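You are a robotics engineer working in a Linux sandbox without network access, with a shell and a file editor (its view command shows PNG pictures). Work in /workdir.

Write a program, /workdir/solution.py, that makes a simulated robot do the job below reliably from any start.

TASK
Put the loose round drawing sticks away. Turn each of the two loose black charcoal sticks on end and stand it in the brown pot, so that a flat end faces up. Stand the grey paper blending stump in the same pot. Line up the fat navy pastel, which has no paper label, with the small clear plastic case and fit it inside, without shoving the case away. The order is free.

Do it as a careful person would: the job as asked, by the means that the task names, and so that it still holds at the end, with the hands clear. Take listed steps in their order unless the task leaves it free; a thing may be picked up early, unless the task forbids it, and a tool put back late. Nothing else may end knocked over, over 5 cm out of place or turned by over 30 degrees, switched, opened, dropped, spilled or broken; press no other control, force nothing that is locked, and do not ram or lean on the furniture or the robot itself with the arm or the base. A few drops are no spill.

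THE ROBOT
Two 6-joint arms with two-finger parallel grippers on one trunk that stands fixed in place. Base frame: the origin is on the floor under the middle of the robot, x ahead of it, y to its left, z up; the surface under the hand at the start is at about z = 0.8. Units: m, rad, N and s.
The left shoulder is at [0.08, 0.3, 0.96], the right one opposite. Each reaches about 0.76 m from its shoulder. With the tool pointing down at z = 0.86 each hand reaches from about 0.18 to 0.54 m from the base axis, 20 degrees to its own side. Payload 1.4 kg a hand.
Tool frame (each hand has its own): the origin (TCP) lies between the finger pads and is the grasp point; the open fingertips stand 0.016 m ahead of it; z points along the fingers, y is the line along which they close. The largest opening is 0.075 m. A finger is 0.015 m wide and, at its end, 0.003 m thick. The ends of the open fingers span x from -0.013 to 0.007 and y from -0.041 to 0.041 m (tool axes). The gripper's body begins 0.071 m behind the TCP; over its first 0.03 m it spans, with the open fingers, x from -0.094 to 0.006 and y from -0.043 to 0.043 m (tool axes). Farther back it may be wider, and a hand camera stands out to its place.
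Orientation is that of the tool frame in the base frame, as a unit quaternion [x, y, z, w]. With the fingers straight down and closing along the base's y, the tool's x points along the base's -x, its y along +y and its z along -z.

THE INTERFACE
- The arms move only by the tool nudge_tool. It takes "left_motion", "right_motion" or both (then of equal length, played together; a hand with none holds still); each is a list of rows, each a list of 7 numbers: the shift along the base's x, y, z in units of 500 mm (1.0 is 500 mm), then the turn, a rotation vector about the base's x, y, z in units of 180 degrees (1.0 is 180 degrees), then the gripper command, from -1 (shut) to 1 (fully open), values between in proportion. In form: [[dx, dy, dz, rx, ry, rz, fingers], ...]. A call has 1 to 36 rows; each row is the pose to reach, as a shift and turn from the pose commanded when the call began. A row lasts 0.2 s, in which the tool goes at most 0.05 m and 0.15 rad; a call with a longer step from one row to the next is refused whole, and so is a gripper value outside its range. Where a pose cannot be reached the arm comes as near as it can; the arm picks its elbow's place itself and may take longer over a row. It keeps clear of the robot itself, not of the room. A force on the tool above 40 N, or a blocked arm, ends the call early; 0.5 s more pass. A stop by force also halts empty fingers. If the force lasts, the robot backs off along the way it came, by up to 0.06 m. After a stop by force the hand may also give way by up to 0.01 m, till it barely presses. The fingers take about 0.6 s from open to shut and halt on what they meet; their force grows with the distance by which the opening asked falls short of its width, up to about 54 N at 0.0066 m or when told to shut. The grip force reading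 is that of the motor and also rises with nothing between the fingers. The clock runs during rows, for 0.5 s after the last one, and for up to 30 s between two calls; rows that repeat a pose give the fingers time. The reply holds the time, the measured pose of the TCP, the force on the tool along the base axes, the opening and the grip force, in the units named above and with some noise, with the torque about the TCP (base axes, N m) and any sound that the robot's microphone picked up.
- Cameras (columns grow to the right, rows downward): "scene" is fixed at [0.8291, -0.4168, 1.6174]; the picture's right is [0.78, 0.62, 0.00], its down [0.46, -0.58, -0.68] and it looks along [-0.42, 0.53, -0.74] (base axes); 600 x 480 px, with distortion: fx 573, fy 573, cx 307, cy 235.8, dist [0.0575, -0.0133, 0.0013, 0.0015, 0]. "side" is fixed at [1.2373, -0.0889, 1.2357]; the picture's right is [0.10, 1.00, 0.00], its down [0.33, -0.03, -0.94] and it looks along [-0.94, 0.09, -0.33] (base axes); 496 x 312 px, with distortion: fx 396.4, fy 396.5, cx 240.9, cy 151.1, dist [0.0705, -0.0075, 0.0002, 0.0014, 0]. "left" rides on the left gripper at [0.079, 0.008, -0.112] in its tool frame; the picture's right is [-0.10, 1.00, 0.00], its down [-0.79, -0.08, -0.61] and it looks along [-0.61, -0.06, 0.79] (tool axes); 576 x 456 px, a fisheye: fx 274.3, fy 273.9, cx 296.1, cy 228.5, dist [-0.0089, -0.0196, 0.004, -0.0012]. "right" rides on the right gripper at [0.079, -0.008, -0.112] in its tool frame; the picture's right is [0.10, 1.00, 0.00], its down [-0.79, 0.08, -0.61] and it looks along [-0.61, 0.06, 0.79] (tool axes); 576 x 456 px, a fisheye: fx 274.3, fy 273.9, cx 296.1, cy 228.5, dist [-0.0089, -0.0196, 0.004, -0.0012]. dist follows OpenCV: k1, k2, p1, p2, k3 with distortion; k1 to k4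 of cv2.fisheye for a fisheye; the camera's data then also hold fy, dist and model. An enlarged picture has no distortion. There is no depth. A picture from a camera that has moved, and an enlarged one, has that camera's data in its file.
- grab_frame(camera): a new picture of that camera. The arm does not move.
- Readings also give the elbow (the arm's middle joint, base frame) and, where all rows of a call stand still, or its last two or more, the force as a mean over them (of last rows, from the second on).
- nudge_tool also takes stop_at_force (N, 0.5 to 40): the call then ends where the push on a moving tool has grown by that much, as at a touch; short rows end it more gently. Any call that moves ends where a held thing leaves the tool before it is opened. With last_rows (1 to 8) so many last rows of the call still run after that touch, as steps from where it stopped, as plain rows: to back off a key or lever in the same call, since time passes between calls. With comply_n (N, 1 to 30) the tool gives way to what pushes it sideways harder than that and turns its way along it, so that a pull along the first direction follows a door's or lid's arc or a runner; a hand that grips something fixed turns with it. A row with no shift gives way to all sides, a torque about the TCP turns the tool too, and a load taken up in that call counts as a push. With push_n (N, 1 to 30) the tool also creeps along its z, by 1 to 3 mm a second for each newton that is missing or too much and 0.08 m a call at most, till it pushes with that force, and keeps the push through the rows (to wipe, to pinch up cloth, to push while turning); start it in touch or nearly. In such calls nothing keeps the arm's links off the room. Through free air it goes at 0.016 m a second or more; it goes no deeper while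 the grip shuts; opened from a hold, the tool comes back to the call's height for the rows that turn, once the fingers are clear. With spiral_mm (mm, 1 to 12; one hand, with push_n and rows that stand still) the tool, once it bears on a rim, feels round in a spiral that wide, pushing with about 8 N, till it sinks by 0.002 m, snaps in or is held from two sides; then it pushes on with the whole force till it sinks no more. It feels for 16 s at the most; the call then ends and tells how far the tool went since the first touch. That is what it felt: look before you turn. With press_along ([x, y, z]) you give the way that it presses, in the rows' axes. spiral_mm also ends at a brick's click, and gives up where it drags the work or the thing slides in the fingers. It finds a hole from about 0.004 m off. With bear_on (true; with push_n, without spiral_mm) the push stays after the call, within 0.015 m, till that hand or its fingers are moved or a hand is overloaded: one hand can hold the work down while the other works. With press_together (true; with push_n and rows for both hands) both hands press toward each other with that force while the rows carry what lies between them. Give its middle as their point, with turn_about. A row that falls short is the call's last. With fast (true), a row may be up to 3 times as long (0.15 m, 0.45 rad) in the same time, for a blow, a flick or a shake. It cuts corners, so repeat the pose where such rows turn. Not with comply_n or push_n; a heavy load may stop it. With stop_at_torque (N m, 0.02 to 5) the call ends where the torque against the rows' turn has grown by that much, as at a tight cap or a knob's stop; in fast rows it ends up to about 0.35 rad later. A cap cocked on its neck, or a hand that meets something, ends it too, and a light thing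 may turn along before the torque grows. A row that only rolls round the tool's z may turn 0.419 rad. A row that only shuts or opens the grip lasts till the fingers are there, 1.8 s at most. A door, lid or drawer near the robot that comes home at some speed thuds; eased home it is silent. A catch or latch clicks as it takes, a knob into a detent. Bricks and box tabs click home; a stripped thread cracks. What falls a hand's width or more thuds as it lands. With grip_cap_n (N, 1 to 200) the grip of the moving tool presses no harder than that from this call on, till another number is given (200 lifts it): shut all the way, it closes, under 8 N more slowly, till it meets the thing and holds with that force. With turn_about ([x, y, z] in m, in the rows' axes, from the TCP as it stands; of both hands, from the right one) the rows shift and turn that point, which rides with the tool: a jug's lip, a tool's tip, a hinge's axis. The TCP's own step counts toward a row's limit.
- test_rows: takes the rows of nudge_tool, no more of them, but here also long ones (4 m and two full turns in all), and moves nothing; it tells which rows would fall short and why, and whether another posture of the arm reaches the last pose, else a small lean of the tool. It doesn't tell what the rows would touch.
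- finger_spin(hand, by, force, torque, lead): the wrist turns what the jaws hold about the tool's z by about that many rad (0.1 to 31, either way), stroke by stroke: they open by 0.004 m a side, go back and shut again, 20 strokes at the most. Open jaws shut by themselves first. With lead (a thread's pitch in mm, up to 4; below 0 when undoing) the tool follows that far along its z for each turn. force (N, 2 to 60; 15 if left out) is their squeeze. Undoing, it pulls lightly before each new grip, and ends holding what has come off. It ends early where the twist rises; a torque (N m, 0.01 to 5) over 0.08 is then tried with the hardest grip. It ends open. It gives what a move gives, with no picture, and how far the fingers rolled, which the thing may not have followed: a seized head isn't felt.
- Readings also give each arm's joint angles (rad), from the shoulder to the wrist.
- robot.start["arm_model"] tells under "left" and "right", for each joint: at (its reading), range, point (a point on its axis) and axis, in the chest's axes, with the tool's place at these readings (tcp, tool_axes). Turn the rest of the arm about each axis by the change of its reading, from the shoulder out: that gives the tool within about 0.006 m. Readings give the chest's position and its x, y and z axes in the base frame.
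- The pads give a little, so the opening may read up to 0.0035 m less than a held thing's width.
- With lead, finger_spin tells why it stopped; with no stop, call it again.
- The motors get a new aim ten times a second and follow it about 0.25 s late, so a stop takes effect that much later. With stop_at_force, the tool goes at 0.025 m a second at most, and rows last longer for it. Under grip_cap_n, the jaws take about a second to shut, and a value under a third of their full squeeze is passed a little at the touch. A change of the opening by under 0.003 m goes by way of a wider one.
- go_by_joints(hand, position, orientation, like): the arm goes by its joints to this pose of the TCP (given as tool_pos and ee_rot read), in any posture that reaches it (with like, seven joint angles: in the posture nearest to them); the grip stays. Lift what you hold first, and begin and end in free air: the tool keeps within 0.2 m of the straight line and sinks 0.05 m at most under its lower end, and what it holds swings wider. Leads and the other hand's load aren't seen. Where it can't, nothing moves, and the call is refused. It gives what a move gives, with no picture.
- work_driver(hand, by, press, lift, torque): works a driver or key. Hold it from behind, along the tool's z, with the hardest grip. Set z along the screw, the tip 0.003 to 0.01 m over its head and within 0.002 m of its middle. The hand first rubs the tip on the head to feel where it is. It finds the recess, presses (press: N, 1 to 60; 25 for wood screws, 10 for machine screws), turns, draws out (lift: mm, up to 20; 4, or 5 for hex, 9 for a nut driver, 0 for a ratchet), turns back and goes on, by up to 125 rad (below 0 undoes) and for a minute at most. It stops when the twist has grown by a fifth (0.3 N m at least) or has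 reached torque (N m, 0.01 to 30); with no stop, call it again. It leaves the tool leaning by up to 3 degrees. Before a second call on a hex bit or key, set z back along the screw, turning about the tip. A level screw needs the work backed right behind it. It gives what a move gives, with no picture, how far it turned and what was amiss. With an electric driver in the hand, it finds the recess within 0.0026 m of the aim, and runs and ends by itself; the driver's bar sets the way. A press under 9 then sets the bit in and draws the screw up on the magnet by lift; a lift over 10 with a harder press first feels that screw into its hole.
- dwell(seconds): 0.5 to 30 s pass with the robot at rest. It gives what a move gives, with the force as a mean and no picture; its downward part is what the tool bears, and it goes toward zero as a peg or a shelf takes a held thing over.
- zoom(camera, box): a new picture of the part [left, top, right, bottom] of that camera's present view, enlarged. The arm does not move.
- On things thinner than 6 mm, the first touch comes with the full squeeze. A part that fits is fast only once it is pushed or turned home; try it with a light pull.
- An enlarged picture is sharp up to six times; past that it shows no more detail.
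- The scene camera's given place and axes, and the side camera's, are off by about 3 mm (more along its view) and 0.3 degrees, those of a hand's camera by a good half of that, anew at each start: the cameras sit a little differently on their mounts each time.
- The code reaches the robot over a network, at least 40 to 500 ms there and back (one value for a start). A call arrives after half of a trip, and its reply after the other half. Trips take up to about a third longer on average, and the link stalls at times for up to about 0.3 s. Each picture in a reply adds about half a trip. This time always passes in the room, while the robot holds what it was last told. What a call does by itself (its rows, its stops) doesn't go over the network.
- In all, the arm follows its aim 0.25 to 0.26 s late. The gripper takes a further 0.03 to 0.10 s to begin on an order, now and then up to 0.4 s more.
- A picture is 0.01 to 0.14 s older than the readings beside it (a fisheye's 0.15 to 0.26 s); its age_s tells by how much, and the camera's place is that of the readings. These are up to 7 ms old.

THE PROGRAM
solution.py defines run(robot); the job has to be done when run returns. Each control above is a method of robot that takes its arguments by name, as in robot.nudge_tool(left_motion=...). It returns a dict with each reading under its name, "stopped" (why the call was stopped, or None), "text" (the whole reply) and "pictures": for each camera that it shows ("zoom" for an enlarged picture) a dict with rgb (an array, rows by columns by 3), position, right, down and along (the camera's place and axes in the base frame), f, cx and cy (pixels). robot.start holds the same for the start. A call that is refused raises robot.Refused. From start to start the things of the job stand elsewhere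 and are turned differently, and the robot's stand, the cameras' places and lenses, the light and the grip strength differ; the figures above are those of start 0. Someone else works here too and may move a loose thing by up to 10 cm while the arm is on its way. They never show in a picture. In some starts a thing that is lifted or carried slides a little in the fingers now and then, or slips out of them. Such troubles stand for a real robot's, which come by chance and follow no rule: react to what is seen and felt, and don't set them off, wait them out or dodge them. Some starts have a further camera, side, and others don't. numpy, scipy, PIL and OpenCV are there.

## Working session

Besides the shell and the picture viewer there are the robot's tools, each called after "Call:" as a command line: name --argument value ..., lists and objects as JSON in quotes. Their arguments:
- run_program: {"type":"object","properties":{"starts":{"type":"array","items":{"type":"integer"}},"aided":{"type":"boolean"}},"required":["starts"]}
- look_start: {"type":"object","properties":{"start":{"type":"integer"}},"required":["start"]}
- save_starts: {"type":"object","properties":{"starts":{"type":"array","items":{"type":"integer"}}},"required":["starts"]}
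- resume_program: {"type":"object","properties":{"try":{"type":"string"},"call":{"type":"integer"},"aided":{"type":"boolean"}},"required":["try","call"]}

Start 0 reads:
time: 0.0
left_tool_pos: [0.3938, 0.3033, 0.8903]
left_ee_rot: [0.0, 1.0, 0.003, -0.007]
left_ft_force: [0.6, 0.5, 0.2]
left_torque: [0.02, 0.01, 0.02]
left_finger_gap: 0.0749
left_grasp_force: 0.0
left_joint angles: [-0.005, 0.463, 0.0, 1.614, 1.08, 1.576, -0.005]
left_elbow: [0.1981, 0.301, 1.196]
right_tool_pos: [0.3981, -0.3002, 0.8855]
right_ee_rot: [-0.004, 1.0, -0.003, 0.003]
right_ft_force: [-0.7, 0.0, 0.7]
right_torque: [-0.01, -0.01, -0.02]
right_finger_gap: 0.0749
right_grasp_force: 0.0
right_joint angles: [0.002, 0.464, 0.0, 1.627, 1.044, 1.576, -0.005]
right_elbow: [0.198, -0.3, 1.1963]
chest position: [-0.0, 0.0002, 0.9599]
chest axes: [[1.0, 0.0, 0.0], [0.0, 1.0, 0.0], [0.0, 0.0, 1.0]]
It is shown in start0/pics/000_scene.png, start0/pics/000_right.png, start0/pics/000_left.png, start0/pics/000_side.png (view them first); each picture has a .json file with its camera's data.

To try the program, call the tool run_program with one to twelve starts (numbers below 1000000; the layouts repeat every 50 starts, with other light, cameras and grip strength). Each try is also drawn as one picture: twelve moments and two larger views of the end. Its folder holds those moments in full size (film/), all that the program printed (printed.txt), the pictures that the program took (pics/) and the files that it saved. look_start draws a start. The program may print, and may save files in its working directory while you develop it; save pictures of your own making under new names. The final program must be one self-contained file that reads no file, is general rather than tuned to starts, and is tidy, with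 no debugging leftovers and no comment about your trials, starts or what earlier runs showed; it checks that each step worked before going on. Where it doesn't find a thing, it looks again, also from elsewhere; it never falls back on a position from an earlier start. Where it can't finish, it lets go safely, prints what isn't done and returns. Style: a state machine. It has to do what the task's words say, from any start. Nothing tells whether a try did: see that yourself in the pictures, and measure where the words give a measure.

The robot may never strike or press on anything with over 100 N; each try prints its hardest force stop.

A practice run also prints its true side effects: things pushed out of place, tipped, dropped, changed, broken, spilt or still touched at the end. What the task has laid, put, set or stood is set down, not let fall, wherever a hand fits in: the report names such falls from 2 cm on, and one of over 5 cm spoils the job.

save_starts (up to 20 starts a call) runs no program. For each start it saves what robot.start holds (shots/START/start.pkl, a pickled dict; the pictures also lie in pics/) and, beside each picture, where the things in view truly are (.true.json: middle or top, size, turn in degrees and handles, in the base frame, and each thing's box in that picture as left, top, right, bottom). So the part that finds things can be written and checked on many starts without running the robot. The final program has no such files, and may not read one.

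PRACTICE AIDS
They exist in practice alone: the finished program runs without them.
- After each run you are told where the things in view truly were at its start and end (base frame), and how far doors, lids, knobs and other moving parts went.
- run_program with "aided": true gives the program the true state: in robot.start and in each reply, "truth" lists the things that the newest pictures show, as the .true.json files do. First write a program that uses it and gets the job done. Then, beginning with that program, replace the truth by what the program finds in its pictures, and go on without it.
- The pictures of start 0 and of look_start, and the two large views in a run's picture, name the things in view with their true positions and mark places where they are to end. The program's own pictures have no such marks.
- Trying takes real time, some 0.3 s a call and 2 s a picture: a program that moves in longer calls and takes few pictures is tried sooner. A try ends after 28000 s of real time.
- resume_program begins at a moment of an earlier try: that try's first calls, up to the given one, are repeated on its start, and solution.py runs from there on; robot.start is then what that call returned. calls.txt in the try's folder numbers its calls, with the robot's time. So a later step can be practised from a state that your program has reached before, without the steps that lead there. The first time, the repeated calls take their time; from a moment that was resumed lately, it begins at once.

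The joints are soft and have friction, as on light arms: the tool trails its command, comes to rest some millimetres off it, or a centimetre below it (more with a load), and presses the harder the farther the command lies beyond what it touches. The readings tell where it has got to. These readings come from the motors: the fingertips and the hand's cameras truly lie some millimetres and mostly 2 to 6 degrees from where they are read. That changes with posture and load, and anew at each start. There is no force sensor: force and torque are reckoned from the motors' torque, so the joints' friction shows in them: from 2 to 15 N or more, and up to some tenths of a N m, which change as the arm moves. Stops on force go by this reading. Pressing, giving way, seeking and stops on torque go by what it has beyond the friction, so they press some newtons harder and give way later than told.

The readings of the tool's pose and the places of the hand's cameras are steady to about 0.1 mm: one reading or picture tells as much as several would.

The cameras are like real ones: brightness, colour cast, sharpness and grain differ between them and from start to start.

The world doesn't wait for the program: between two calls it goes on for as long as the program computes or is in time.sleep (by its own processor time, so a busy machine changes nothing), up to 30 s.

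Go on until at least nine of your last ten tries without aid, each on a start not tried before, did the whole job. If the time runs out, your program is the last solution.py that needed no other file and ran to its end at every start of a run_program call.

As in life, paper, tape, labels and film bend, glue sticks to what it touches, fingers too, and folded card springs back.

```bash
cd /workdir; ls -laR . | head -60; nproc; free -g; python3 -V; cat start0/pics/*.json
```

```text
.:
total 16
drwxr-xr-x  4 agent agent 4096 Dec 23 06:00 .
drwxr-xr-x 22 root  root  4096 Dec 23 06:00 ..
drwxr-xr-x  2 agent agent 4096 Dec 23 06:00 pics
drwxr-xr-x  3 agent agent 4096 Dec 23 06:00 start0

./pics:
total 8
drwxr-xr-x 2 agent agent 4096 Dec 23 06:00 .
drwxr-xr-x 4 agent agent 4096 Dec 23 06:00 ..

./start0:
total 12
drwxr-xr-x 3 agent agent 4096 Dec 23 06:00 .
drwxr-xr-x 4 agent agent 4096 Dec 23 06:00 ..
drwxr-xr-x 2 agent agent 4096 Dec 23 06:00 pics

./start0/pics:
total 1436
drwxr-xr-x 2 agent agent   4096 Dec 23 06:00 .
drwxr-xr-x 3 agent agent   4096 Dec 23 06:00 ..
-rw-r--r-- 1 agent agent    272 Jan  1  1970 000_left.json
-rw-r--r-- 1 agent agent 320753 Jan  1  1970 000_left.png
-rw-r--r-- 1 agent agent    277 Jan  1  1970 000_right.json
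-rw-r--r-- 1 agent agent 387772 Jan  1  1970 000_right.png
-rw-r--r-- 1 agent agent    276 Jan  1  1970 000_scene.json
-rw-r--r-- 1 agent agent 471406 Jan  1  1970 000_scene.png
-rw-r--r-- 1 agent agent    275 Jan  1  1970 000_side.json
-rw-r--r-- 1 agent agent 256294 Jan  1  1970 000_side.png
2
               total        used        free      shared  buff/cache   available
Mem:               3           0           3           0           0           3
Swap:              0           0           0
Python 3.13.15
{"position": [0.3164, 0.3091, 1.0042], "right": [0.0974, 0.9952, 0.0044], "down": [0.7959, -0.0806, 0.6001], "along": [0.5976, -0.0549, -0.8], "f": 274.3, "cx": 296.1, "cy": 228.5, "fy": 273.9, "dist": [-0.0089, -0.0196, 0.004, -0.0012], "model": "fisheye", "age_s": 0.21}{"position": [0.3178, -0.3081, 0.9973], "right": [-0.1055, 0.9944, -0.0055], "down": [0.7826, 0.0865, 0.6164], "along": [0.6135, 0.0607, -0.7874], "f": 274.3, "cx": 296.1, "cy": 228.5, "fy": 273.9, "dist": [-0.0089, -0.0196, 0.004, -0.0012], "model": "fisheye", "age_s": 0.247}{"position": [0.8291, -0.4168, 1.6174], "right": [0.7839, 0.6209, 0.0], "down": [0.4572, -0.5772, -0.6766], "along": [-0.4201, 0.5304, -0.7363], "f": 573.0, "cx": 307.0, "cy": 235.8, "fy": 573.0, "dist": [0.0575, -0.0133, 0.0013, 0.0015, 0], "model": "radial", "age_s": 0.081}{"position": [1.2373, -0.0889, 1.2357], "right": [0.0958, 0.9954, 0.0], "down": [0.3325, -0.032, -0.9426], "along": [-0.9382, 0.0903, -0.3341], "f": 396.4, "cx": 240.9, "cy": 151.1, "fy": 396.5, "dist": [0.0705, -0.0075, 0.0002, 0.0014, 0], "model": "radial", "age_s": 0.044}
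```

View /workdir/start0/pics/000_scene.png

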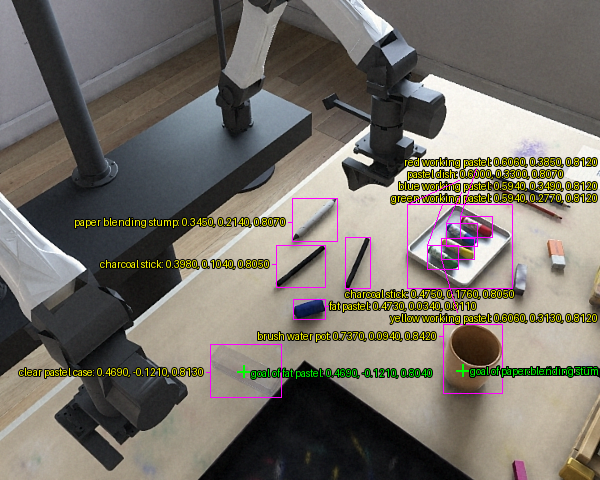

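View /workdir/start0/pics/000_right.png

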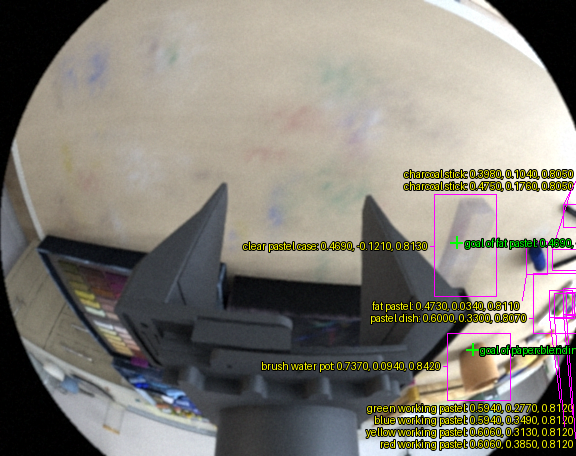

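View /workdir/start0/pics/000_left.png

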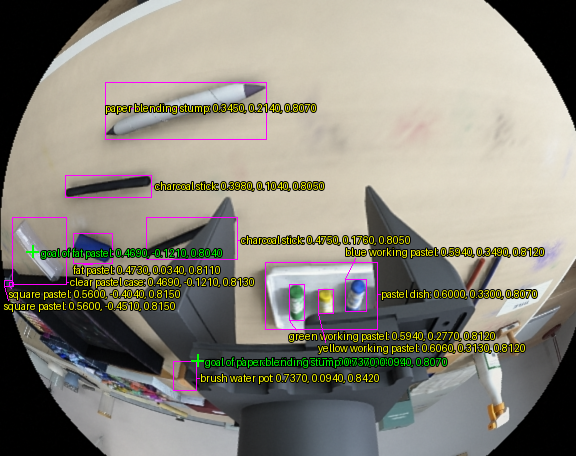

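View /workdir/start0/pics/000_side.png

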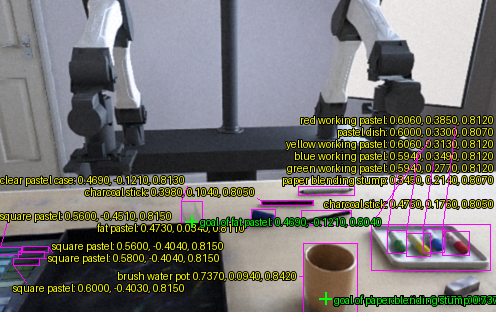

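Call:
save_starts --starts '[0,1,2,3,4,5,6,7,8,9,10,11,12,13,14,15,16,17,18,19]'

```text
shots/0: start.pkl, pics/000_scene.true.json, pics/000_right.true.json, pics/000_left.true.json, pics/000_side.true.json
shots/1: start.pkl, pics/000_scene.true.json, pics/000_right.true.json, pics/000_left.true.json, pics/000_side.true.json
shots/2: start.pkl, pics/000_scene.true.json, pics/000_right.true.json, pics/000_left.true.json, pics/000_side.true.json
shots/3: start.pkl, pics/000_scene.true.json, pics/000_right.true.json, pics/000_left.true.json, pics/000_side.true.json
shots/4: start.pkl, pics/000_scene.true.json, pics/000_right.true.json, pics/000_left.true.json, pics/000_side.true.json
shots/5: start.pkl, pics/000_scene.true.json, pics/000_right.true.json, pics/000_left.true.json, pics/000_side.true.json
shots/6: start.pkl, pics/000_scene.true.json, pics/000_right.true.json, pics/000_left.true.json, pics/000_side.true.json
shots/7: start.pkl, pics/000_scene.true.json, pics/000_right.true.json, pics/000_left.true.json, pics/000_side.true.json
shots/8: start.pkl, pics/000_scene.true.json, pics/000_right.true.json, pics/000_left.true.json, pics/000_side.true.json
shots/9: start.pkl, pics/000_scene.true.json, pics/000_right.true.json, pics/000_left.true.json, pics/000_side.true.json
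shots/10: start.pkl, pics/000_scene.true.json, pics/000_right.true.json, pics/000_left.true.json, pics/000_side.true.json
shots/11: start.pkl, pics/000_scene.true.json, pics/000_right.true.json, pics/000_left.true.json, pics/000_side.true.json
shots/12: start.pkl, pics/000_scene.true.json, pics/000_right.true.json, pics/000_left.true.json, pics/000_side.true.json
shots/13: start.pkl, pics/000_scene.true.json, pics/000_right.true.json, pics/000_left.true.json, pics/000_side.true.json
shots/14: start.pkl, pics/000_scene.true.json, pics/000_right.true.json, pics/000_left.true.json, pics/000_side.true.json
shots/15: start.pkl, pics/000_scene.true.json, pics/000_right.true.json, pics/000_left.true.json, pics/000_side.true.json
shots/16: start.pkl, pics/000_scene.true.json, pics/000_right.true.json, pics/000_left.true.json, pics/000_side.true.json
shots/17: start.pkl, pics/000_scene.true.json, pics/000_right.true.json, pics/000_left.true.json, pics/000_side.true.json
shots/18: start.pkl, pics/000_scene.true.json, pics/000_right.true.json, pics/000_left.true.json, pics/000_side.true.json
shots/19: start.pkl, pics/000_scene.true.json, pics/000_right.true.json, pics/000_left.true.json, pics/000_side.true.json
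```

```bash
cd /workdir; ls -R shots/0; cat shots/0/pics/000_scene.true.json; echo; python3 -c "
import pickle
s=pickle.load(open('shots/0/start.pkl','rb'))
for k,v in s.items():
    if k=='pictures':
        for c,p in v.items(): print(c,{a:(b.shape if a=='rgb' else b) for a,b in p.items()})
    else: print(k,repr(v))
"; pip list 2>/dev/null
```

```text
shots/0:
pics
start.pkl

shots/0/pics:
000_left.json
000_left.png
000_left.true.json
000_right.json
000_right.png
000_right.true.json
000_scene.json
000_scene.png
000_scene.true.json
000_side.json
000_side.png
000_side.true.json
{"time_s": 0.0, "things": [{"name": "charcoal stick", "centre": [0.475, 0.176, 0.805], "size": [0.124, 0.01, 0.01], "yaw": 107.0, "tilt": 0, "foot_top_z": [0.8, 0.81], "box": [345, 237, 370, 288]}, {"name": "brush water pot", "centre": [0.737, 0.094, 0.842], "size": [0.076, 0.074, 0.085], "yaw": -79.0, "tilt": 0, "foot_top_z": [0.8, 0.885], "box": [443, 324, 502, 393]}, {"name": "charcoal stick", "centre": [0.398, 0.104, 0.805], "size": [0.124, 0.01, 0.01], "yaw": 85.0, "tilt": 0, "foot_top_z": [0.8, 0.81], "box": [276, 245, 325, 287]}, {"name": "paper blending stump", "centre": [0.345, 0.214, 0.807], "size": [0.145, 0.014, 0.014], "yaw": 91.0, "tilt": 0, "foot_top_z": [0.8, 0.814], "box": [292, 198, 337, 241]}, {"name": "fat pastel", "centre": [0.473, 0.034, 0.811], "size": [0.051, 0.023, 0.023], "yaw": 58.0, "tilt": 0, "foot_top_z": [0.8, 0.823], "box": [293, 299, 325, 319]}, {"name": "clear case", "top": [0.469, -0.121, 0.804], "size": [0.106, 0.026], "yaw": -170.0}, {"name": "square pastel", "centre": [0.56, -0.404, 0.815], "size": [0.04, 0.013, 0.012], "yaw": -90.0, "tilt": 0, "foot_top_z": [0.809, 0.821]}, {"name": "clear pastel case", "centre": [0.469, -0.121, 0.813], "size": [0.112, 0.032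, 0.027], "yaw": -170.0, "tilt": 0, "foot_top_z": [0.8, 0.827], "box": [210, 344, 281, 397]}, {"name": "green working pastel", "centre": [0.594, 0.277, 0.812], "size": [0.063, 0.017, 0.017], "yaw": -7.0, "tilt": 0, "foot_top_z": [0.804, 0.821], "box": [427, 245, 458, 269]}, {"name": "blue working pastel", "centre": [0.594, 0.349, 0.812], "size": [0.063, 0.017, 0.017], "yaw": -7.0, "tilt": 0, "foot_top_z": [0.804, 0.821], "box": [446, 223, 477, 246]}, {"name": "square pastel", "centre": [0.58, -0.404, 0.815], "size": [0.039, 0.013, 0.012], "yaw": -89.0, "tilt": 0, "foot_top_z": [0.809, 0.821]}, {"name": "yellow working pastel", "centre": [0.606, 0.313, 0.812], "size": [0.063, 0.017, 0.017], "yaw": -1.0, "tilt": 0, "foot_top_z": [0.804, 0.821], "box": [441, 238, 474, 259]}, {"name": "pastel dish", "centre": [0.6, 0.33, 0.807], "size": [0.17, 0.13, 0.014], "yaw": -94.0, "tilt": 0, "foot_top_z": [0.8, 0.814], "box": [407, 204, 512, 288]}, {"name": "square pastel", "centre": [0.56, -0.451, 0.815], "size": [0.04, 0.013, 0.012], "yaw": -90.0, "tilt": 0, "foot_top_z": [0.809, 0.821]}, {"name": "square pastel", "centre": [0.6, -0.403, 0.815], "size": [0.039, 0.013, 0.012], "yaw": -90.0, "tilt": 0, "foot_top_z": [0.809, 0.821]}, {"name": "red working pastel", "centre": [0.606, 0.385, 0.812], "size": [0.063, 0.017, 0.017], "yaw": -1.0, "tilt": 0, "foot_top_z": [0.804, 0.821], "box": [460, 216, 492, 237]}]}
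stopped None
text 'time: 0.0\nleft_tool_pos: [0.3938, 0.3033, 0.8903]\nleft_ee_rot: [0.0, 1.0, 0.003, -0.007]\nleft_ft_force: [0.6, 0.5, 0.2]\nleft_torque: [0.02, 0.01, 0.02]\nleft_finger_gap: 0.0749\nleft_grasp_force: 0.0\nleft_joint angles: [-0.005, 0.463, 0.0, 1.614, 1.08, 1.576, -0.005]\nleft_elbow: [0.1981, 0.301, 1.196]\nright_tool_pos: [0.3981, -0.3002, 0.8855]\nright_ee_rot: [-0.004, 1.0, -0.003, 0.003]\nright_ft_force: [-0.7, 0.0, 0.7]\nright_torque: [-0.01, -0.01, -0.02]\nright_finger_gap: 0.0749\nright_grasp_force: 0.0\nright_joint angles: [0.002, 0.464, 0.0, 1.627, 1.044, 1.576, -0.005]\nright_elbow: [0.198, -0.3, 1.1963]\nchest position: [-0.0, 0.0002, 0.9599]\nchest axes: [[1.0, 0.0, 0.0], [0.0, 1.0, 0.0], [0.0, 0.0, 1.0]]'
time 0.0
left_tool_pos [0.3938, 0.3033, 0.8903]
left_ee_rot [0.0, 1.0, 0.003, -0.007]
left_ft_force [0.6, 0.5, 0.2]
left_torque [0.02, 0.01, 0.02]
left_finger_gap 0.0749
left_grasp_force 0.0
left_joint angles [-0.005, 0.463, 0.0, 1.614, 1.08, 1.576, -0.005]
left_elbow [0.1981, 0.301, 1.196]
right_tool_pos [0.3981, -0.3002, 0.8855]
right_ee_rot [-0.004, 1.0, -0.003, 0.003]
right_ft_force [-0.7, 0.0, 0.7]
right_torque [-0.01, -0.01, -0.02]
right_finger_gap 0.0749
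right_grasp_force 0.0
right_joint angles [0.002, 0.464, 0.0, 1.627, 1.044, 1.576, -0.005]
right_elbow [0.198, -0.3, 1.1963]
chest position [-0.0, 0.0002, 0.9599]
chest axes [[1.0, 0.0, 0.0], [0.0, 1.0, 0.0], [0.0, 0.0, 1.0]]
scene {'position': array([ 0.8291, -0.4168,  1.6174]), 'right': array([0.7839, 0.6209, 0.    ]), 'down': array([ 0.4572, -0.5772, -0.6766]), 'along': array([-0.4201,  0.5304, -0.7363]), 'f': 573.0, 'cx': 307.0, 'cy': 235.8, 'fy': 573.0, 'dist': array([ 0.0575, -0.0133,  0.0013,  0.0015,  0.    ]), 'model': 'radial', 'age_s': 0.081, 'rgb': (480, 600, 3)}
right {'position': array([ 0.3178, -0.3081,  0.9973]), 'right': array([-0.1055,  0.9944, -0.0055]), 'down': array([0.7826, 0.0865, 0.6164]), 'along': array([ 0.6135,  0.0607, -0.7874]), 'f': 274.3, 'cx': 296.1, 'cy': 228.5, 'fy': 273.9, 'dist': array([-0.0089, -0.0196,  0.004 , -0.0012]), 'model': 'fisheye', 'age_s': 0.247, 'rgb': (456, 576, 3)}
left {'position': array([0.3164, 0.3091, 1.0042]), 'right': array([0.0974, 0.9952, 0.0044]), 'down': array([ 0.7959, -0.0806,  0.6001]), 'along': array([ 0.5976, -0.0549, -0.8   ]), 'f': 274.3, 'cx': 296.1, 'cy': 228.5, 'fy': 273.9, 'dist': array([-0.0089, -0.0196,  0.004 , -0.0012]), 'model': 'fisheye', 'age_s': 0.21, 'rgb': (456, 576, 3)}
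side {'position': array([ 1.2373, -0.0889,  1.2357]), 'right': array([0.0958, 0.9954, 0.    ]), 'down': array([ 0.3325, -0.032 , -0.9426]), 'along': array([-0.9382,  0.0903, -0.3341]), 'f': 396.4, 'cx': 240.9, 'cy': 151.1, 'fy': 396.5, 'dist': array([ 0.0705, -0.0075,  0.0002,  0.0014,  0.    ]), 'model': 'radial', 'age_s': 0.044, 'rgb': (312, 496, 3)}
arm_model {'left': {'at': [-0.00524, 0.46269, 0.0, 1.61408, 1.07949, 1.57656, -0.00559], 'range': [[-2.58309, 3.01942], [-1.53589, 2.05949], [0.0, 0.0], [0.03491, 3.05433], [-1.53589, 1.53589], [0.03491, 3.10669], [-2.05949, 2.05949]], 'point': [[0.06, 0.3, -0.0409], [0.08, 0.3001, 0.0], [0.08, 0.3001, 0.0], [0.1978, 0.3007, 0.2362], [0.4412, 0.302, 0.17], [0.4796, 0.3022, 0.0954], [0.4396, 0.3022, 0.0607]], 'axis': [[0.0, 0.0, -1.0], [-0.0052, 1.0, 0.0], [0.0, 0.0, 0.0], [-0.0052, 1.0, 0.0], [-0.0052, 1.0, 0.0], [0.9999, 0.0052, -0.0147], [0.0147, -0.0057, 0.9999]], 'slides': [False, False, False, False, False, False, False], 'tcp': [0.3937, 0.3029, -0.0696], 'tool_axes': [[-0.9999, 0.0003, 0.0147], [0.0004, 1.0, 0.0057], [-0.0147, 0.0057, -0.9999]]}, 'right': {'at': [0.00227, 0.46496, 0.0, 1.62682, 1.04388, 1.57586, -0.00559], 'range': [[-2.58309, 3.01942], [-1.53589, 2.05949], [0.0, 0.0], [0.03491, 3.05433], [-1.53589, 1.53589], [0.03491, 3.10669], [-2.05949, 2.05949]], 'point': [[0.06, -0.3, -0.0409], [0.08, -0.2999, 0.0], [0.08, -0.2999, 0.0], [0.1984, -0.2997, 0.236], [0.4407, -0.2991, 0.1661], [0.4807, -0.2991, 0.0923], [0.4414, -0.2993, 0.0568]], 'axis': [[0.0, 0.0, 1.0], [-0.0022, 1.0, 0.0], [0.0, 0.0, 0.0], [-0.0022, 1.0, 0.0], [-0.0022, 1.0, 0.0], [-1.0, -0.0022, -0.0059], [0.0059, -0.005, -1.0]], 'slides': [False, False, False, False, False, False, False], 'tcp': [0.3982, -0.3003, -0.0745], 'tool_axes': [[-1.0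, -0.0078, -0.0059], [-0.0078, 1.0, -0.0051], [0.0059, -0.005, -1.0]]}}
```

Call:
save_starts --starts '[20,21,22,23,24,25,26,27,28,29,30,31,32,33,34,35,36,37,38,39]'

```text
shots/20: start.pkl, pics/000_scene.true.json, pics/000_right.true.json, pics/000_left.true.json, pics/000_side.true.json
shots/21: start.pkl, pics/000_scene.true.json, pics/000_right.true.json, pics/000_left.true.json, pics/000_side.true.json
shots/22: start.pkl, pics/000_scene.true.json, pics/000_right.true.json, pics/000_left.true.json, pics/000_side.true.json
shots/23: start.pkl, pics/000_scene.true.json, pics/000_right.true.json, pics/000_left.true.json, pics/000_side.true.json
shots/24: start.pkl, pics/000_scene.true.json, pics/000_right.true.json, pics/000_left.true.json, pics/000_side.true.json
shots/25: start.pkl, pics/000_scene.true.json, pics/000_right.true.json, pics/000_left.true.json, pics/000_side.true.json
shots/26: start.pkl, pics/000_scene.true.json, pics/000_right.true.json, pics/000_left.true.json, pics/000_side.true.json
shots/27: start.pkl, pics/000_scene.true.json, pics/000_right.true.json, pics/000_left.true.json, pics/000_side.true.json
shots/28: start.pkl, pics/000_scene.true.json, pics/000_right.true.json, pics/000_left.true.json, pics/000_side.true.json
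shots/29: start.pkl, pics/000_scene.true.json, pics/000_right.true.json, pics/000_left.true.json, pics/000_side.true.json
shots/30: start.pkl, pics/000_scene.true.json, pics/000_right.true.json, pics/000_left.true.json, pics/000_side.true.json
shots/31: start.pkl, pics/000_scene.true.json, pics/000_right.true.json, pics/000_left.true.json, pics/000_side.true.json
shots/32: start.pkl, pics/000_scene.true.json, pics/000_right.true.json, pics/000_left.true.json, pics/000_side.true.json
shots/33: start.pkl, pics/000_scene.true.json, pics/000_right.true.json, pics/000_left.true.json, pics/000_side.true.json
shots/34: start.pkl, pics/000_scene.true.json, pics/000_right.true.json, pics/000_left.true.json, pics/000_side.true.json
shots/35: start.pkl, pics/000_scene.true.json, pics/000_right.true.json, pics/000_left.true.json, pics/000_side.true.json
shots/36: start.pkl, pics/000_scene.true.json, pics/000_right.true.json, pics/000_left.true.json, pics/000_side.true.json
shots/37: start.pkl, pics/000_scene.true.json, pics/000_right.true.json, pics/000_left.true.json, pics/000_side.true.json
shots/38: start.pkl, pics/000_scene.true.json, pics/000_right.true.json, pics/000_left.true.json, pics/000_side.true.json
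shots/39: start.pkl, pics/000_scene.true.json, pics/000_right.true.json, pics/000_left.true.json, pics/000_side.true.json
```

Call:
save_starts --starts '[40,41,42,43,44,45,46,47,48,49]'

```text
shots/40: start.pkl, pics/000_scene.true.json, pics/000_right.true.json, pics/000_left.true.json, pics/000_side.true.json
shots/41: start.pkl, pics/000_scene.true.json, pics/000_right.true.json, pics/000_left.true.json, pics/000_side.true.json
shots/42: start.pkl, pics/000_scene.true.json, pics/000_right.true.json, pics/000_left.true.json, pics/000_side.true.json
shots/43: start.pkl, pics/000_scene.true.json, pics/000_right.true.json, pics/000_left.true.json, pics/000_side.true.json
shots/44: start.pkl, pics/000_scene.true.json, pics/000_right.true.json, pics/000_left.true.json, pics/000_side.true.json
shots/45: start.pkl, pics/000_scene.true.json, pics/000_right.true.json, pics/000_left.true.json, pics/000_side.true.json
shots/46: start.pkl, pics/000_scene.true.json, pics/000_right.true.json, pics/000_left.true.json, pics/000_side.true.json
shots/47: start.pkl, pics/000_scene.true.json, pics/000_right.true.json, pics/000_left.true.json, pics/000_side.true.json
shots/48: start.pkl, pics/000_scene.true.json, pics/000_right.true.json, pics/000_left.true.json, pics/000_side.true.json
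shots/49: start.pkl, pics/000_scene.true.json, pics/000_right.true.json, pics/000_left.true.json, pics/000_side.true.json
```

```bash
cd /workdir; mkdir -p dev; cat > dev/ls.py <<'E'
import json,glob,pickle,os
for s in range(50):
    d={}
    if not os.path.exists(f'shots/{s}'): continue
    for f in glob.glob(f'shots/{s}/pics/*.true.json'):
        for t in json.load(open(f))['things']:
            if 'centre' in t: d[(t['name'],tuple(t['centre']))]=t
    st=pickle.load(open(f'shots/{s}/start.pkl','rb'))
    out=f'{s:2d} {len(st["pictures"])} '
    for n in ['charcoal stick','paper blending stump','fat pastel','clear pastel case','brush water pot']:
        for k,t in d.items():
            if k[0]==n: out+=f"| {n[:4]} {t['centre'][0]:.3f} {t['centre'][1]:+.3f} {t['yaw']:4.0f} "
    print(out)
import collections
S=collections.defaultdict(set)
for s in range(50):
    for f in glob.glob(f'shots/{s}/pics/*.true.json'):
        for t in json.load(open(f))['things']:
            S[t['name']].add((tuple(t['size']),tuple(t.get('foot_top_z',[]))))
for k,v in S.items(): print(k,sorted(v)[:12],len(v))
E
python3 dev/ls.py
```

```text
 0 4 | char 0.475 +0.176  107 | char 0.398 +0.104   85 | pape 0.345 +0.214   91 | fat  0.473 +0.034   58 | clea 0.469 -0.121 -170 | brus 0.737 +0.094  -79 
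 1 4 | char 0.568 +0.087  169 | char 0.537 -0.037  128 | pape 0.468 +0.150   94 | fat  0.377 +0.007   63 | clea 0.455 -0.234  172 | brus 0.750 +0.021  144 
 2 4 | char 0.549 +0.082   31 | char 0.378 +0.161   -5 | pape 0.485 +0.003  175 | fat  0.320 -0.112  -29 | clea 0.478 -0.120   89 | brus 0.738 +0.137   85 
 3 4 | char 0.502 +0.041  122 | char 0.455 +0.162  -20 | pape 0.433 -0.009   86 | fat  0.311 -0.136   79 | clea 0.432 -0.256 -179 | brus 0.744 +0.005   67 
 4 4 | char 0.501 +0.004  -92 | char 0.368 +0.191 -161 | pape 0.331 +0.088  166 | fat  0.402 -0.021  -64 | clea 0.362 -0.195   17 | brus 0.709 +0.017  154 
 5 4 | char 0.437 +0.130   73 | char 0.356 +0.084   92 | pape 0.264 +0.046  135 | fat  0.260 -0.170  100 | brus 0.698 +0.048   16 
 6 4 | char 0.542 +0.121  -81 | char 0.342 +0.040   94 | pape 0.405 -0.019 -110 | fat  0.428 -0.183  178 | clea 0.464 -0.263 -152 | brus 0.650 -0.061 -137 
 7 4 | char 0.555 +0.069  -60 | char 0.439 +0.251  138 | pape 0.353 +0.040  102 | fat  0.429 -0.019    3 | clea 0.458 -0.249  -25 | brus 0.746 +0.130   -1 
 8 4 | char 0.547 +0.033  -62 | char 0.457 +0.110  -97 | pape 0.366 +0.225 -149 | fat  0.385 +0.004 -135 | clea 0.359 -0.105 -154 | brus 0.721 -0.009 -155 
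 9 4 | char 0.493 +0.051  -59 | char 0.441 +0.229  121 | pape 0.303 +0.220   40 | fat  0.359 -0.161  -10 | brus 0.593 +0.026   -4 
10 4 | char 0.531 +0.038 -177 | char 0.480 +0.141   90 | pape 0.334 +0.115  -85 | fat  0.351 -0.088  -22 | clea 0.379 -0.192   43 | brus 0.734 -0.023   50 
11 4 | char 0.520 +0.101 -122 | char 0.348 +0.167  171 | pape 0.386 +0.302  120 | fat  0.521 -0.010 -140 | clea 0.395 -0.138   59 | brus 0.723 +0.083   93 
12 4 | char 0.532 +0.170  -72 | char 0.495 +0.070  168 | pape 0.349 +0.153  -70 | fat  0.415 -0.152  -66 | brus 0.770 +0.069   -3 
13 4 | char 0.473 +0.058 -166 | char 0.355 +0.271    9 | pape 0.265 +0.250   86 | fat  0.377 -0.002  150 | clea 0.339 -0.132  126 | brus 0.664 +0.018  160 
14 4 | char 0.597 +0.037  -58 | char 0.517 -0.016  -77 | pape 0.383 -0.033 -103 | fat  0.466 -0.137   -8 | clea 0.452 -0.248  -32 | brus 0.735 -0.016   10 
15 4 | char 0.480 +0.108 -110 | char 0.430 +0.160  -90 | pape 0.357 +0.203  -71 | fat  0.276 -0.128  -96 | clea 0.442 -0.207  116 | brus 0.699 +0.167  -91 
16 4 | char 0.509 +0.027  -89 | char 0.472 +0.169 -117 | pape 0.353 +0.116 -158 | fat  0.397 -0.013   71 | clea 0.428 -0.220  -41 | brus 0.767 +0.029  178 
17 4 | char 0.503 +0.033  -58 | char 0.404 -0.025   54 | pape 0.336 +0.155 -114 | fat  0.299 -0.052   85 | clea 0.377 -0.187 -120 | brus 0.762 +0.044   -7 
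18 4 | char 0.516 +0.151   85 | char 0.357 +0.218  -68 | pape 0.365 +0.063    6 | fat  0.386 -0.064 -140 | brus 0.652 +0.037 -104 
19 4 | char 0.573 +0.120   84 | char 0.508 +0.168   71 | pape 0.428 +0.037   22 | fat  0.441 -0.206   19 | clea 0.503 -0.080  -41 | brus 0.684 +0.036 -116 
20 4 | char 0.550 +0.160  -90 | char 0.507 +0.241  -71 | pape 0.361 +0.168 -167 | fat  0.422 -0.070   79 | brus 0.730 +0.042 -101 
21 4 | char 0.559 +0.004  176 | char 0.534 +0.113   50 | pape 0.371 -0.051   72 | fat  0.453 -0.158  -81 | clea 0.482 -0.273  -29 | brus 0.714 +0.004  -12 
22 4 | char 0.494 +0.036  -96 | char 0.298 +0.145    0 | pape 0.319 +0.072  144 | fat  0.345 -0.070   20 | brus 0.783 +0.135   99 
23 4 | char 0.529 +0.087 -157 | char 0.480 +0.197  -61 | pape 0.339 +0.282   57 | fat  0.341 -0.030  112 | clea 0.522 -0.124  121 | brus 0.798 +0.099   79 
24 4 | char 0.533 +0.196   70 | char 0.453 +0.028 -128 | pape 0.362 +0.165  139 | fat  0.366 -0.069  -35 | clea 0.473 -0.199  103 | brus 0.627 +0.112   81 
25 4 | char 0.460 +0.134  -61 | char 0.433 -0.012 -132 | pape 0.355 -0.019   91 | fat  0.300 -0.069  169 | clea 0.401 -0.230   88 | brus 0.766 +0.075 -133 
26 4 | char 0.533 +0.008  -81 | char 0.513 +0.194   57 | pape 0.345 +0.221 -131 | fat  0.398 -0.120   88 | clea 0.485 -0.173 -160 | brus 0.750 +0.029  102 
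27 4 | char 0.511 +0.144 -115 | char 0.455 -0.014 -178 | pape 0.400 +0.094   77 | fat  0.394 -0.189  154 | clea 0.526 -0.239   81 | brus 0.692 +0.030  141 
28 4 | char 0.486 +0.129   96 | char 0.454 -0.030  -83 | pape 0.388 +0.075  -85 | fat  0.340 -0.090   18 | clea 0.412 -0.182   98 | brus 0.702 +0.031    9 
29 4 | char 0.551 +0.088   98 | char 0.473 +0.170  116 | pape 0.410 +0.110  -90 | fat  0.359 +0.047 -168 | clea 0.527 -0.122  -57 | brus 0.764 +0.001   32 
30 4 | char 0.592 +0.187   73 | char 0.417 +0.248  -94 | pape 0.511 +0.230  121 | fat  0.462 -0.087   54 | clea 0.601 +0.049  176 | brus 0.690 +0.171  -76 
31 4 | char 0.529 +0.179  -98 | char 0.358 +0.110  166 | pape 0.336 +0.249  123 | fat  0.361 -0.089  -26 | clea 0.514 -0.147   60 | brus 0.779 +0.129   69 
32 4 | char 0.553 +0.098  -92 | char 0.387 +0.109  -49 | pape 0.373 +0.205   11 | fat  0.403 -0.154   76 | clea 0.395 -0.052  138 | brus 0.676 +0.070   28 
33 4 | char 0.513 +0.079   86 | char 0.365 +0.088  -87 | pape 0.419 +0.297  174 | fat  0.386 -0.157   23 | brus 0.744 +0.101   21 
34 4 | char 0.523 +0.097  -80 | char 0.445 +0.078  -72 | pape 0.420 +0.244  104 | fat  0.321 +0.083   75 | clea 0.463 -0.192 -151 | brus 0.643 +0.045 -110 
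35 4 | char 0.550 +0.060  -90 | char 0.471 +0.124  -92 | pape 0.426 +0.020  166 | fat  0.469 -0.105   56 | clea 0.494 -0.263   -6 | brus 0.599 -0.071  -62 
36 4 | char 0.472 +0.035   95 | char 0.392 +0.154  132 | pape 0.280 +0.042   87 | fat  0.317 -0.118  -13 | clea 0.442 -0.155   95 | brus 0.670 -0.002 -178 
37 4 | char 0.447 +0.041 -119 | char 0.431 +0.199  130 | pape 0.426 -0.054    2 | fat  0.289 -0.093  -41 | clea 0.409 -0.269  113 | brus 0.649 +0.027  -92 
38 4 | char 0.574 +0.077  -73 | char 0.511 +0.023   87 | pape 0.443 +0.152  -19 | fat  0.395 -0.252   15 | clea 0.541 -0.215  -45 | brus 0.721 -0.067 -164 
39 4 | char 0.470 -0.056   10 | char 0.385 +0.020   -6 | pape 0.301 +0.174  101 | fat  0.375 -0.062  -86 | clea 0.382 -0.197  119 | brus 0.780 +0.037  157 
40 4 | char 0.540 +0.156   93 | char 0.429 +0.030 -173 | pape 0.335 +0.209   60 | fat  0.361 -0.094   17 | clea 0.489 -0.223   22 | brus 0.785 +0.153  -88 
41 4 | char 0.486 +0.092  -22 | char 0.404 +0.044   91 | pape 0.326 +0.201  -33 | fat  0.321 -0.017  -47 | clea 0.348 -0.206   14 | brus 0.587 -0.055  178 
42 4 | char 0.462 +0.021   18 | char 0.440 +0.127  129 | pape 0.305 -0.029  171 | fat  0.438 -0.194   34 | clea 0.470 -0.061  176 | brus 0.678 +0.072  130 
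43 4 | char 0.521 +0.060   62 | char 0.445 +0.052  -69 | pape 0.431 +0.187   13 | fat  0.408 -0.070  -96 | clea 0.438 -0.220 -121 | brus 0.781 -0.079 -147 
44 4 | char 0.600 +0.060  -90 | char 0.538 +0.100  -74 | pape 0.428 +0.155  128 | fat  0.532 -0.097  129 | clea 0.557 -0.216   14 | brus 0.700 -0.036  -93 
45 4 | char 0.549 +0.071   94 | char 0.498 +0.240  -87 | pape 0.456 +0.077  117 | fat  0.396 -0.177  137 | clea 0.551 -0.026    4 | brus 0.796 +0.073  143 
46 4 | char 0.550 +0.060  -90 | char 0.472 +0.048   51 | pape 0.351 +0.097  -80 | fat  0.383 -0.229   68 | clea 0.487 -0.151  114 | brus 0.684 +0.066  119 
47 4 | char 0.500 +0.110  -90 | char 0.445 -0.010  163 | pape 0.349 -0.003   78 | fat  0.284 +0.064 -161 | clea 0.357 -0.152  -74 | brus 0.610 +0.011 -125 
48 4 | char 0.575 +0.024   98 | char 0.528 +0.066  -87 | pape 0.436 +0.151  134 | fat  0.472 +0.011   29 | clea 0.428 -0.137 -116 | brus 0.728 +0.036   32 
49 4 | char 0.550 +0.160  -90 | char 0.480 +0.135 -106 | pape 0.373 +0.081 -134 | fat  0.504 -0.001  111 | clea 0.373 -0.093   -4 | brus 0.655 +0.179    5 
charcoal stick [((0.124, 0.01, 0.01), (0.8, 0.81))] 1
brush water pot [((0.076, 0.074, 0.085), (0.8, 0.885))] 1
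paper blending stump [((0.145, 0.014, 0.014), (0.8, 0.814))] 1
fat pastel [((0.051, 0.023, 0.023), (0.8, 0.823))] 1
clear case [((0.106, 0.026), ())] 1
square pastel [((0.039, 0.013, 0.01), (0.809, 0.819)), ((0.039, 0.013, 0.012), (0.809, 0.821)), ((0.039, 0.014, 0.012), (0.809, 0.821)), ((0.04, 0.013, 0.012), (0.809, 0.821))] 4
clear pastel case [((0.112, 0.032, 0.027), (0.8, 0.827))] 1
green working pastel [((0.063, 0.017, 0.017), (0.804, 0.821))] 1
blue working pastel [((0.063, 0.017, 0.017), (0.804, 0.821))] 1
yellow working pastel [((0.063, 0.017, 0.017), (0.804, 0.821))] 1
pastel dish [((0.17, 0.13, 0.014), (0.8, 0.814))] 1
red working pastel [((0.063, 0.017, 0.017), (0.804, 0.821))] 1
sanguine pastel pencil [((0.165, 0.008, 0.008), (0.8, 0.808))] 1
indigo pastel pencil [((0.165, 0.008, 0.008), (0.8, 0.808))] 1
```

```bash
cd /workdir; cat > dev/mont.py <<'E'
import sys,cv2,numpy as np
def mont(files,cols,out,scale=1.0,labels=None):
    ims=[cv2.imread(f) if isinstance(f,str) else f for f in files]
    h=max(i.shape[0] for i in ims); w=max(i.shape[1] for i in ims)
    rows=(len(ims)+cols-1)//cols
    M=np.zeros((rows*h,cols*w,3),np.uint8)
    for k,i in enumerate(ims):
        r,c=divmod(k,cols); M[r*h:r*h+i.shape[0],c*w:c*w+i.shape[1]]=i
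        l=labels[k] if labels else (files[k] if isinstance(files[k],str) else str(k))
        cv2.putText(M,l[-40:],(c*w+5,r*h+18),0,0.55,(0,255,0),2)
    if scale!=1: M=cv2.resize(M,None,fx=scale,fy=scale,interpolation=cv2.INTER_AREA if scale<1 else cv2.INTER_CUBIC)
    cv2.imwrite(out,M)
if __name__=='__main__':
    mont(sys.argv[4:],int(sys.argv[1]),sys.argv[3],float(sys.argv[2]))
E
python3 dev/mont.py 3 1 dev/m1.png shots/{0..8}/pics/000_scene.png; python3 dev/mont.py 3 1 dev/m2.png shots/{9..17}/pics/000_scene.png
```

```text
(no output)
```

View /workdir/dev/m1.png

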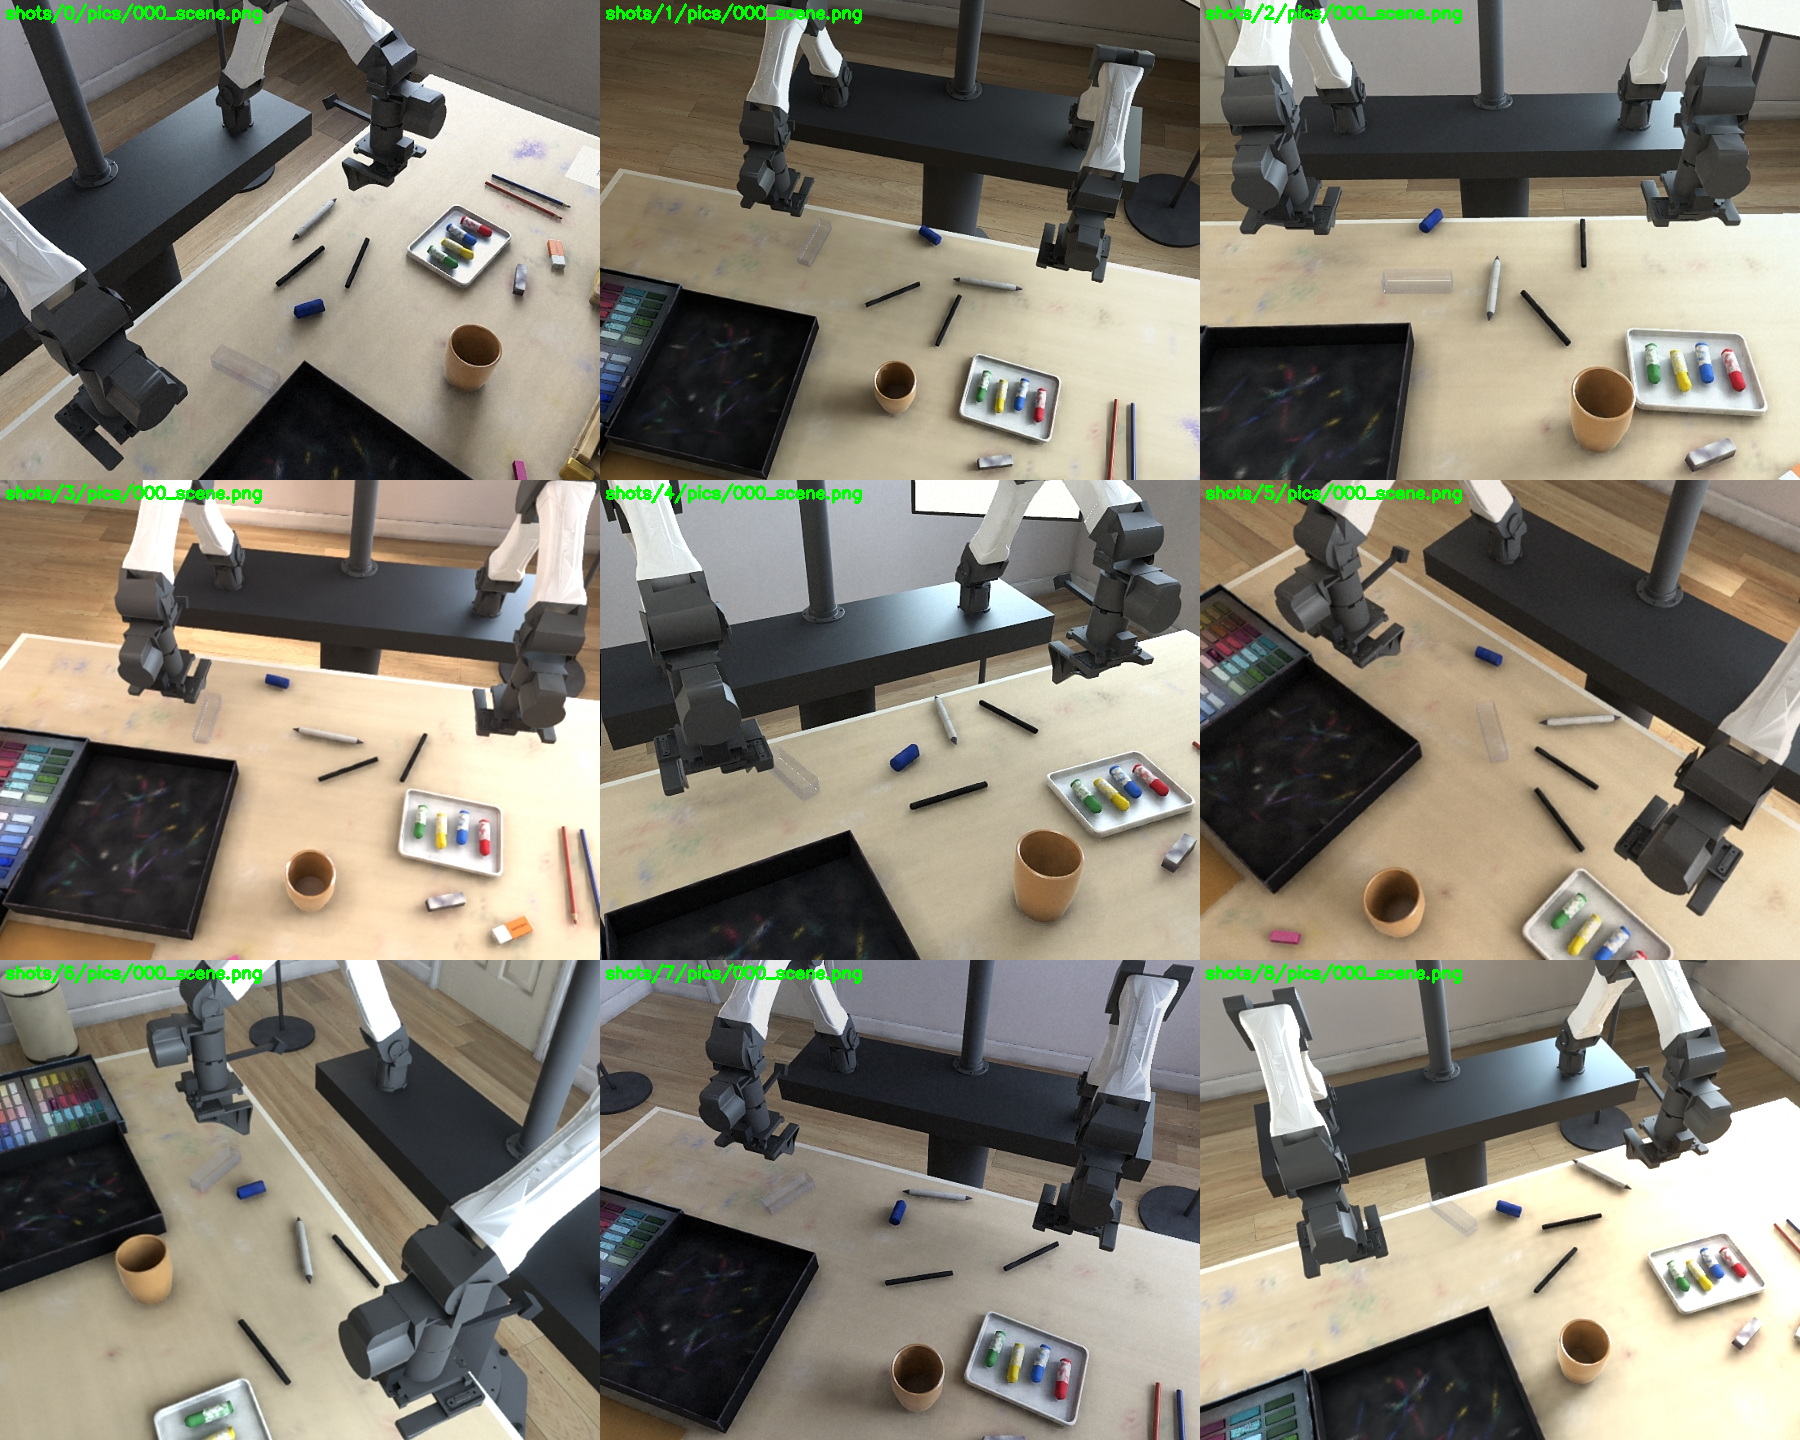

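```bash
cd /workdir; cat > solution.py <<'E'
import numpy as np, os, sys, time
from scipy.spatial.transform import Rotation as Rot
def run(robot):
    s=robot.start
    print(os.getcwd(), os.path.exists('/workdir/dev'), sys.version)
    print([k for k in s], type(s['truth']))
    print(s['truth'])
    import json
    T=s['truth']
    if isinstance(T,dict): T=T.get('things',T)
    cam=s['pictures']['scene']
    def proj(p):
        d=np.array(p)-cam['position']; z=d@cam['along']
        return cam['cx']+cam['f']*(d@cam['right'])/z, cam['cy']+cam['f']*(d@cam['down'])/z
    for t in T:
        if t['name'] in ('charcoal stick','paper blending stump','fat pastel','clear pastel case','brush water pot'):
            u,v=proj(t['centre'])
            t0=time.time()
            r=robot.zoom(camera='scene',box=[int(u-50),int(v-40),int(u+50),int(v+40)])
            print(t['name'],time.time()-t0,{k:(v if k!='pictures' else {c:{a:(b.shape if a=='rgb' else b) for a,b in p.items()} for c,p in v.items()}) for k,v in r.items() if k!='truth'})
    t0=time.time()
    r=robot.nudge_tool(right_motion=[[0.07*k/5/0.5,0.18*k/5/0.5,0.0,0,0,0,1] for k in range(1,6)])
    print(time.time()-t0, r['text'], list(r['pictures']))
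    r=robot.grab_frame(camera='right'); print(r['text'],list(r))
    r=robot.zoom(camera='right',box=[196,128,396,288]); print(r['text'],{a:(b.shape if a=='rgb' else b) for a,b in r['pictures']['zoom'].items()})
    r=robot.test_rows(left_motion=[[0.3/0.5,-0.2/0.5,0.1/0.5,0,-0.5,0,1]]); print(r)
    r=robot.nudge_tool(right_motion=[[0,0,0,0,0,0,-1]]*2)
    r=robot.grab_frame(camera='right'); print(r['text'],list(r))
    r=robot.dwell(seconds=1); print(r['text'])
E
```

```text
(no output)
```

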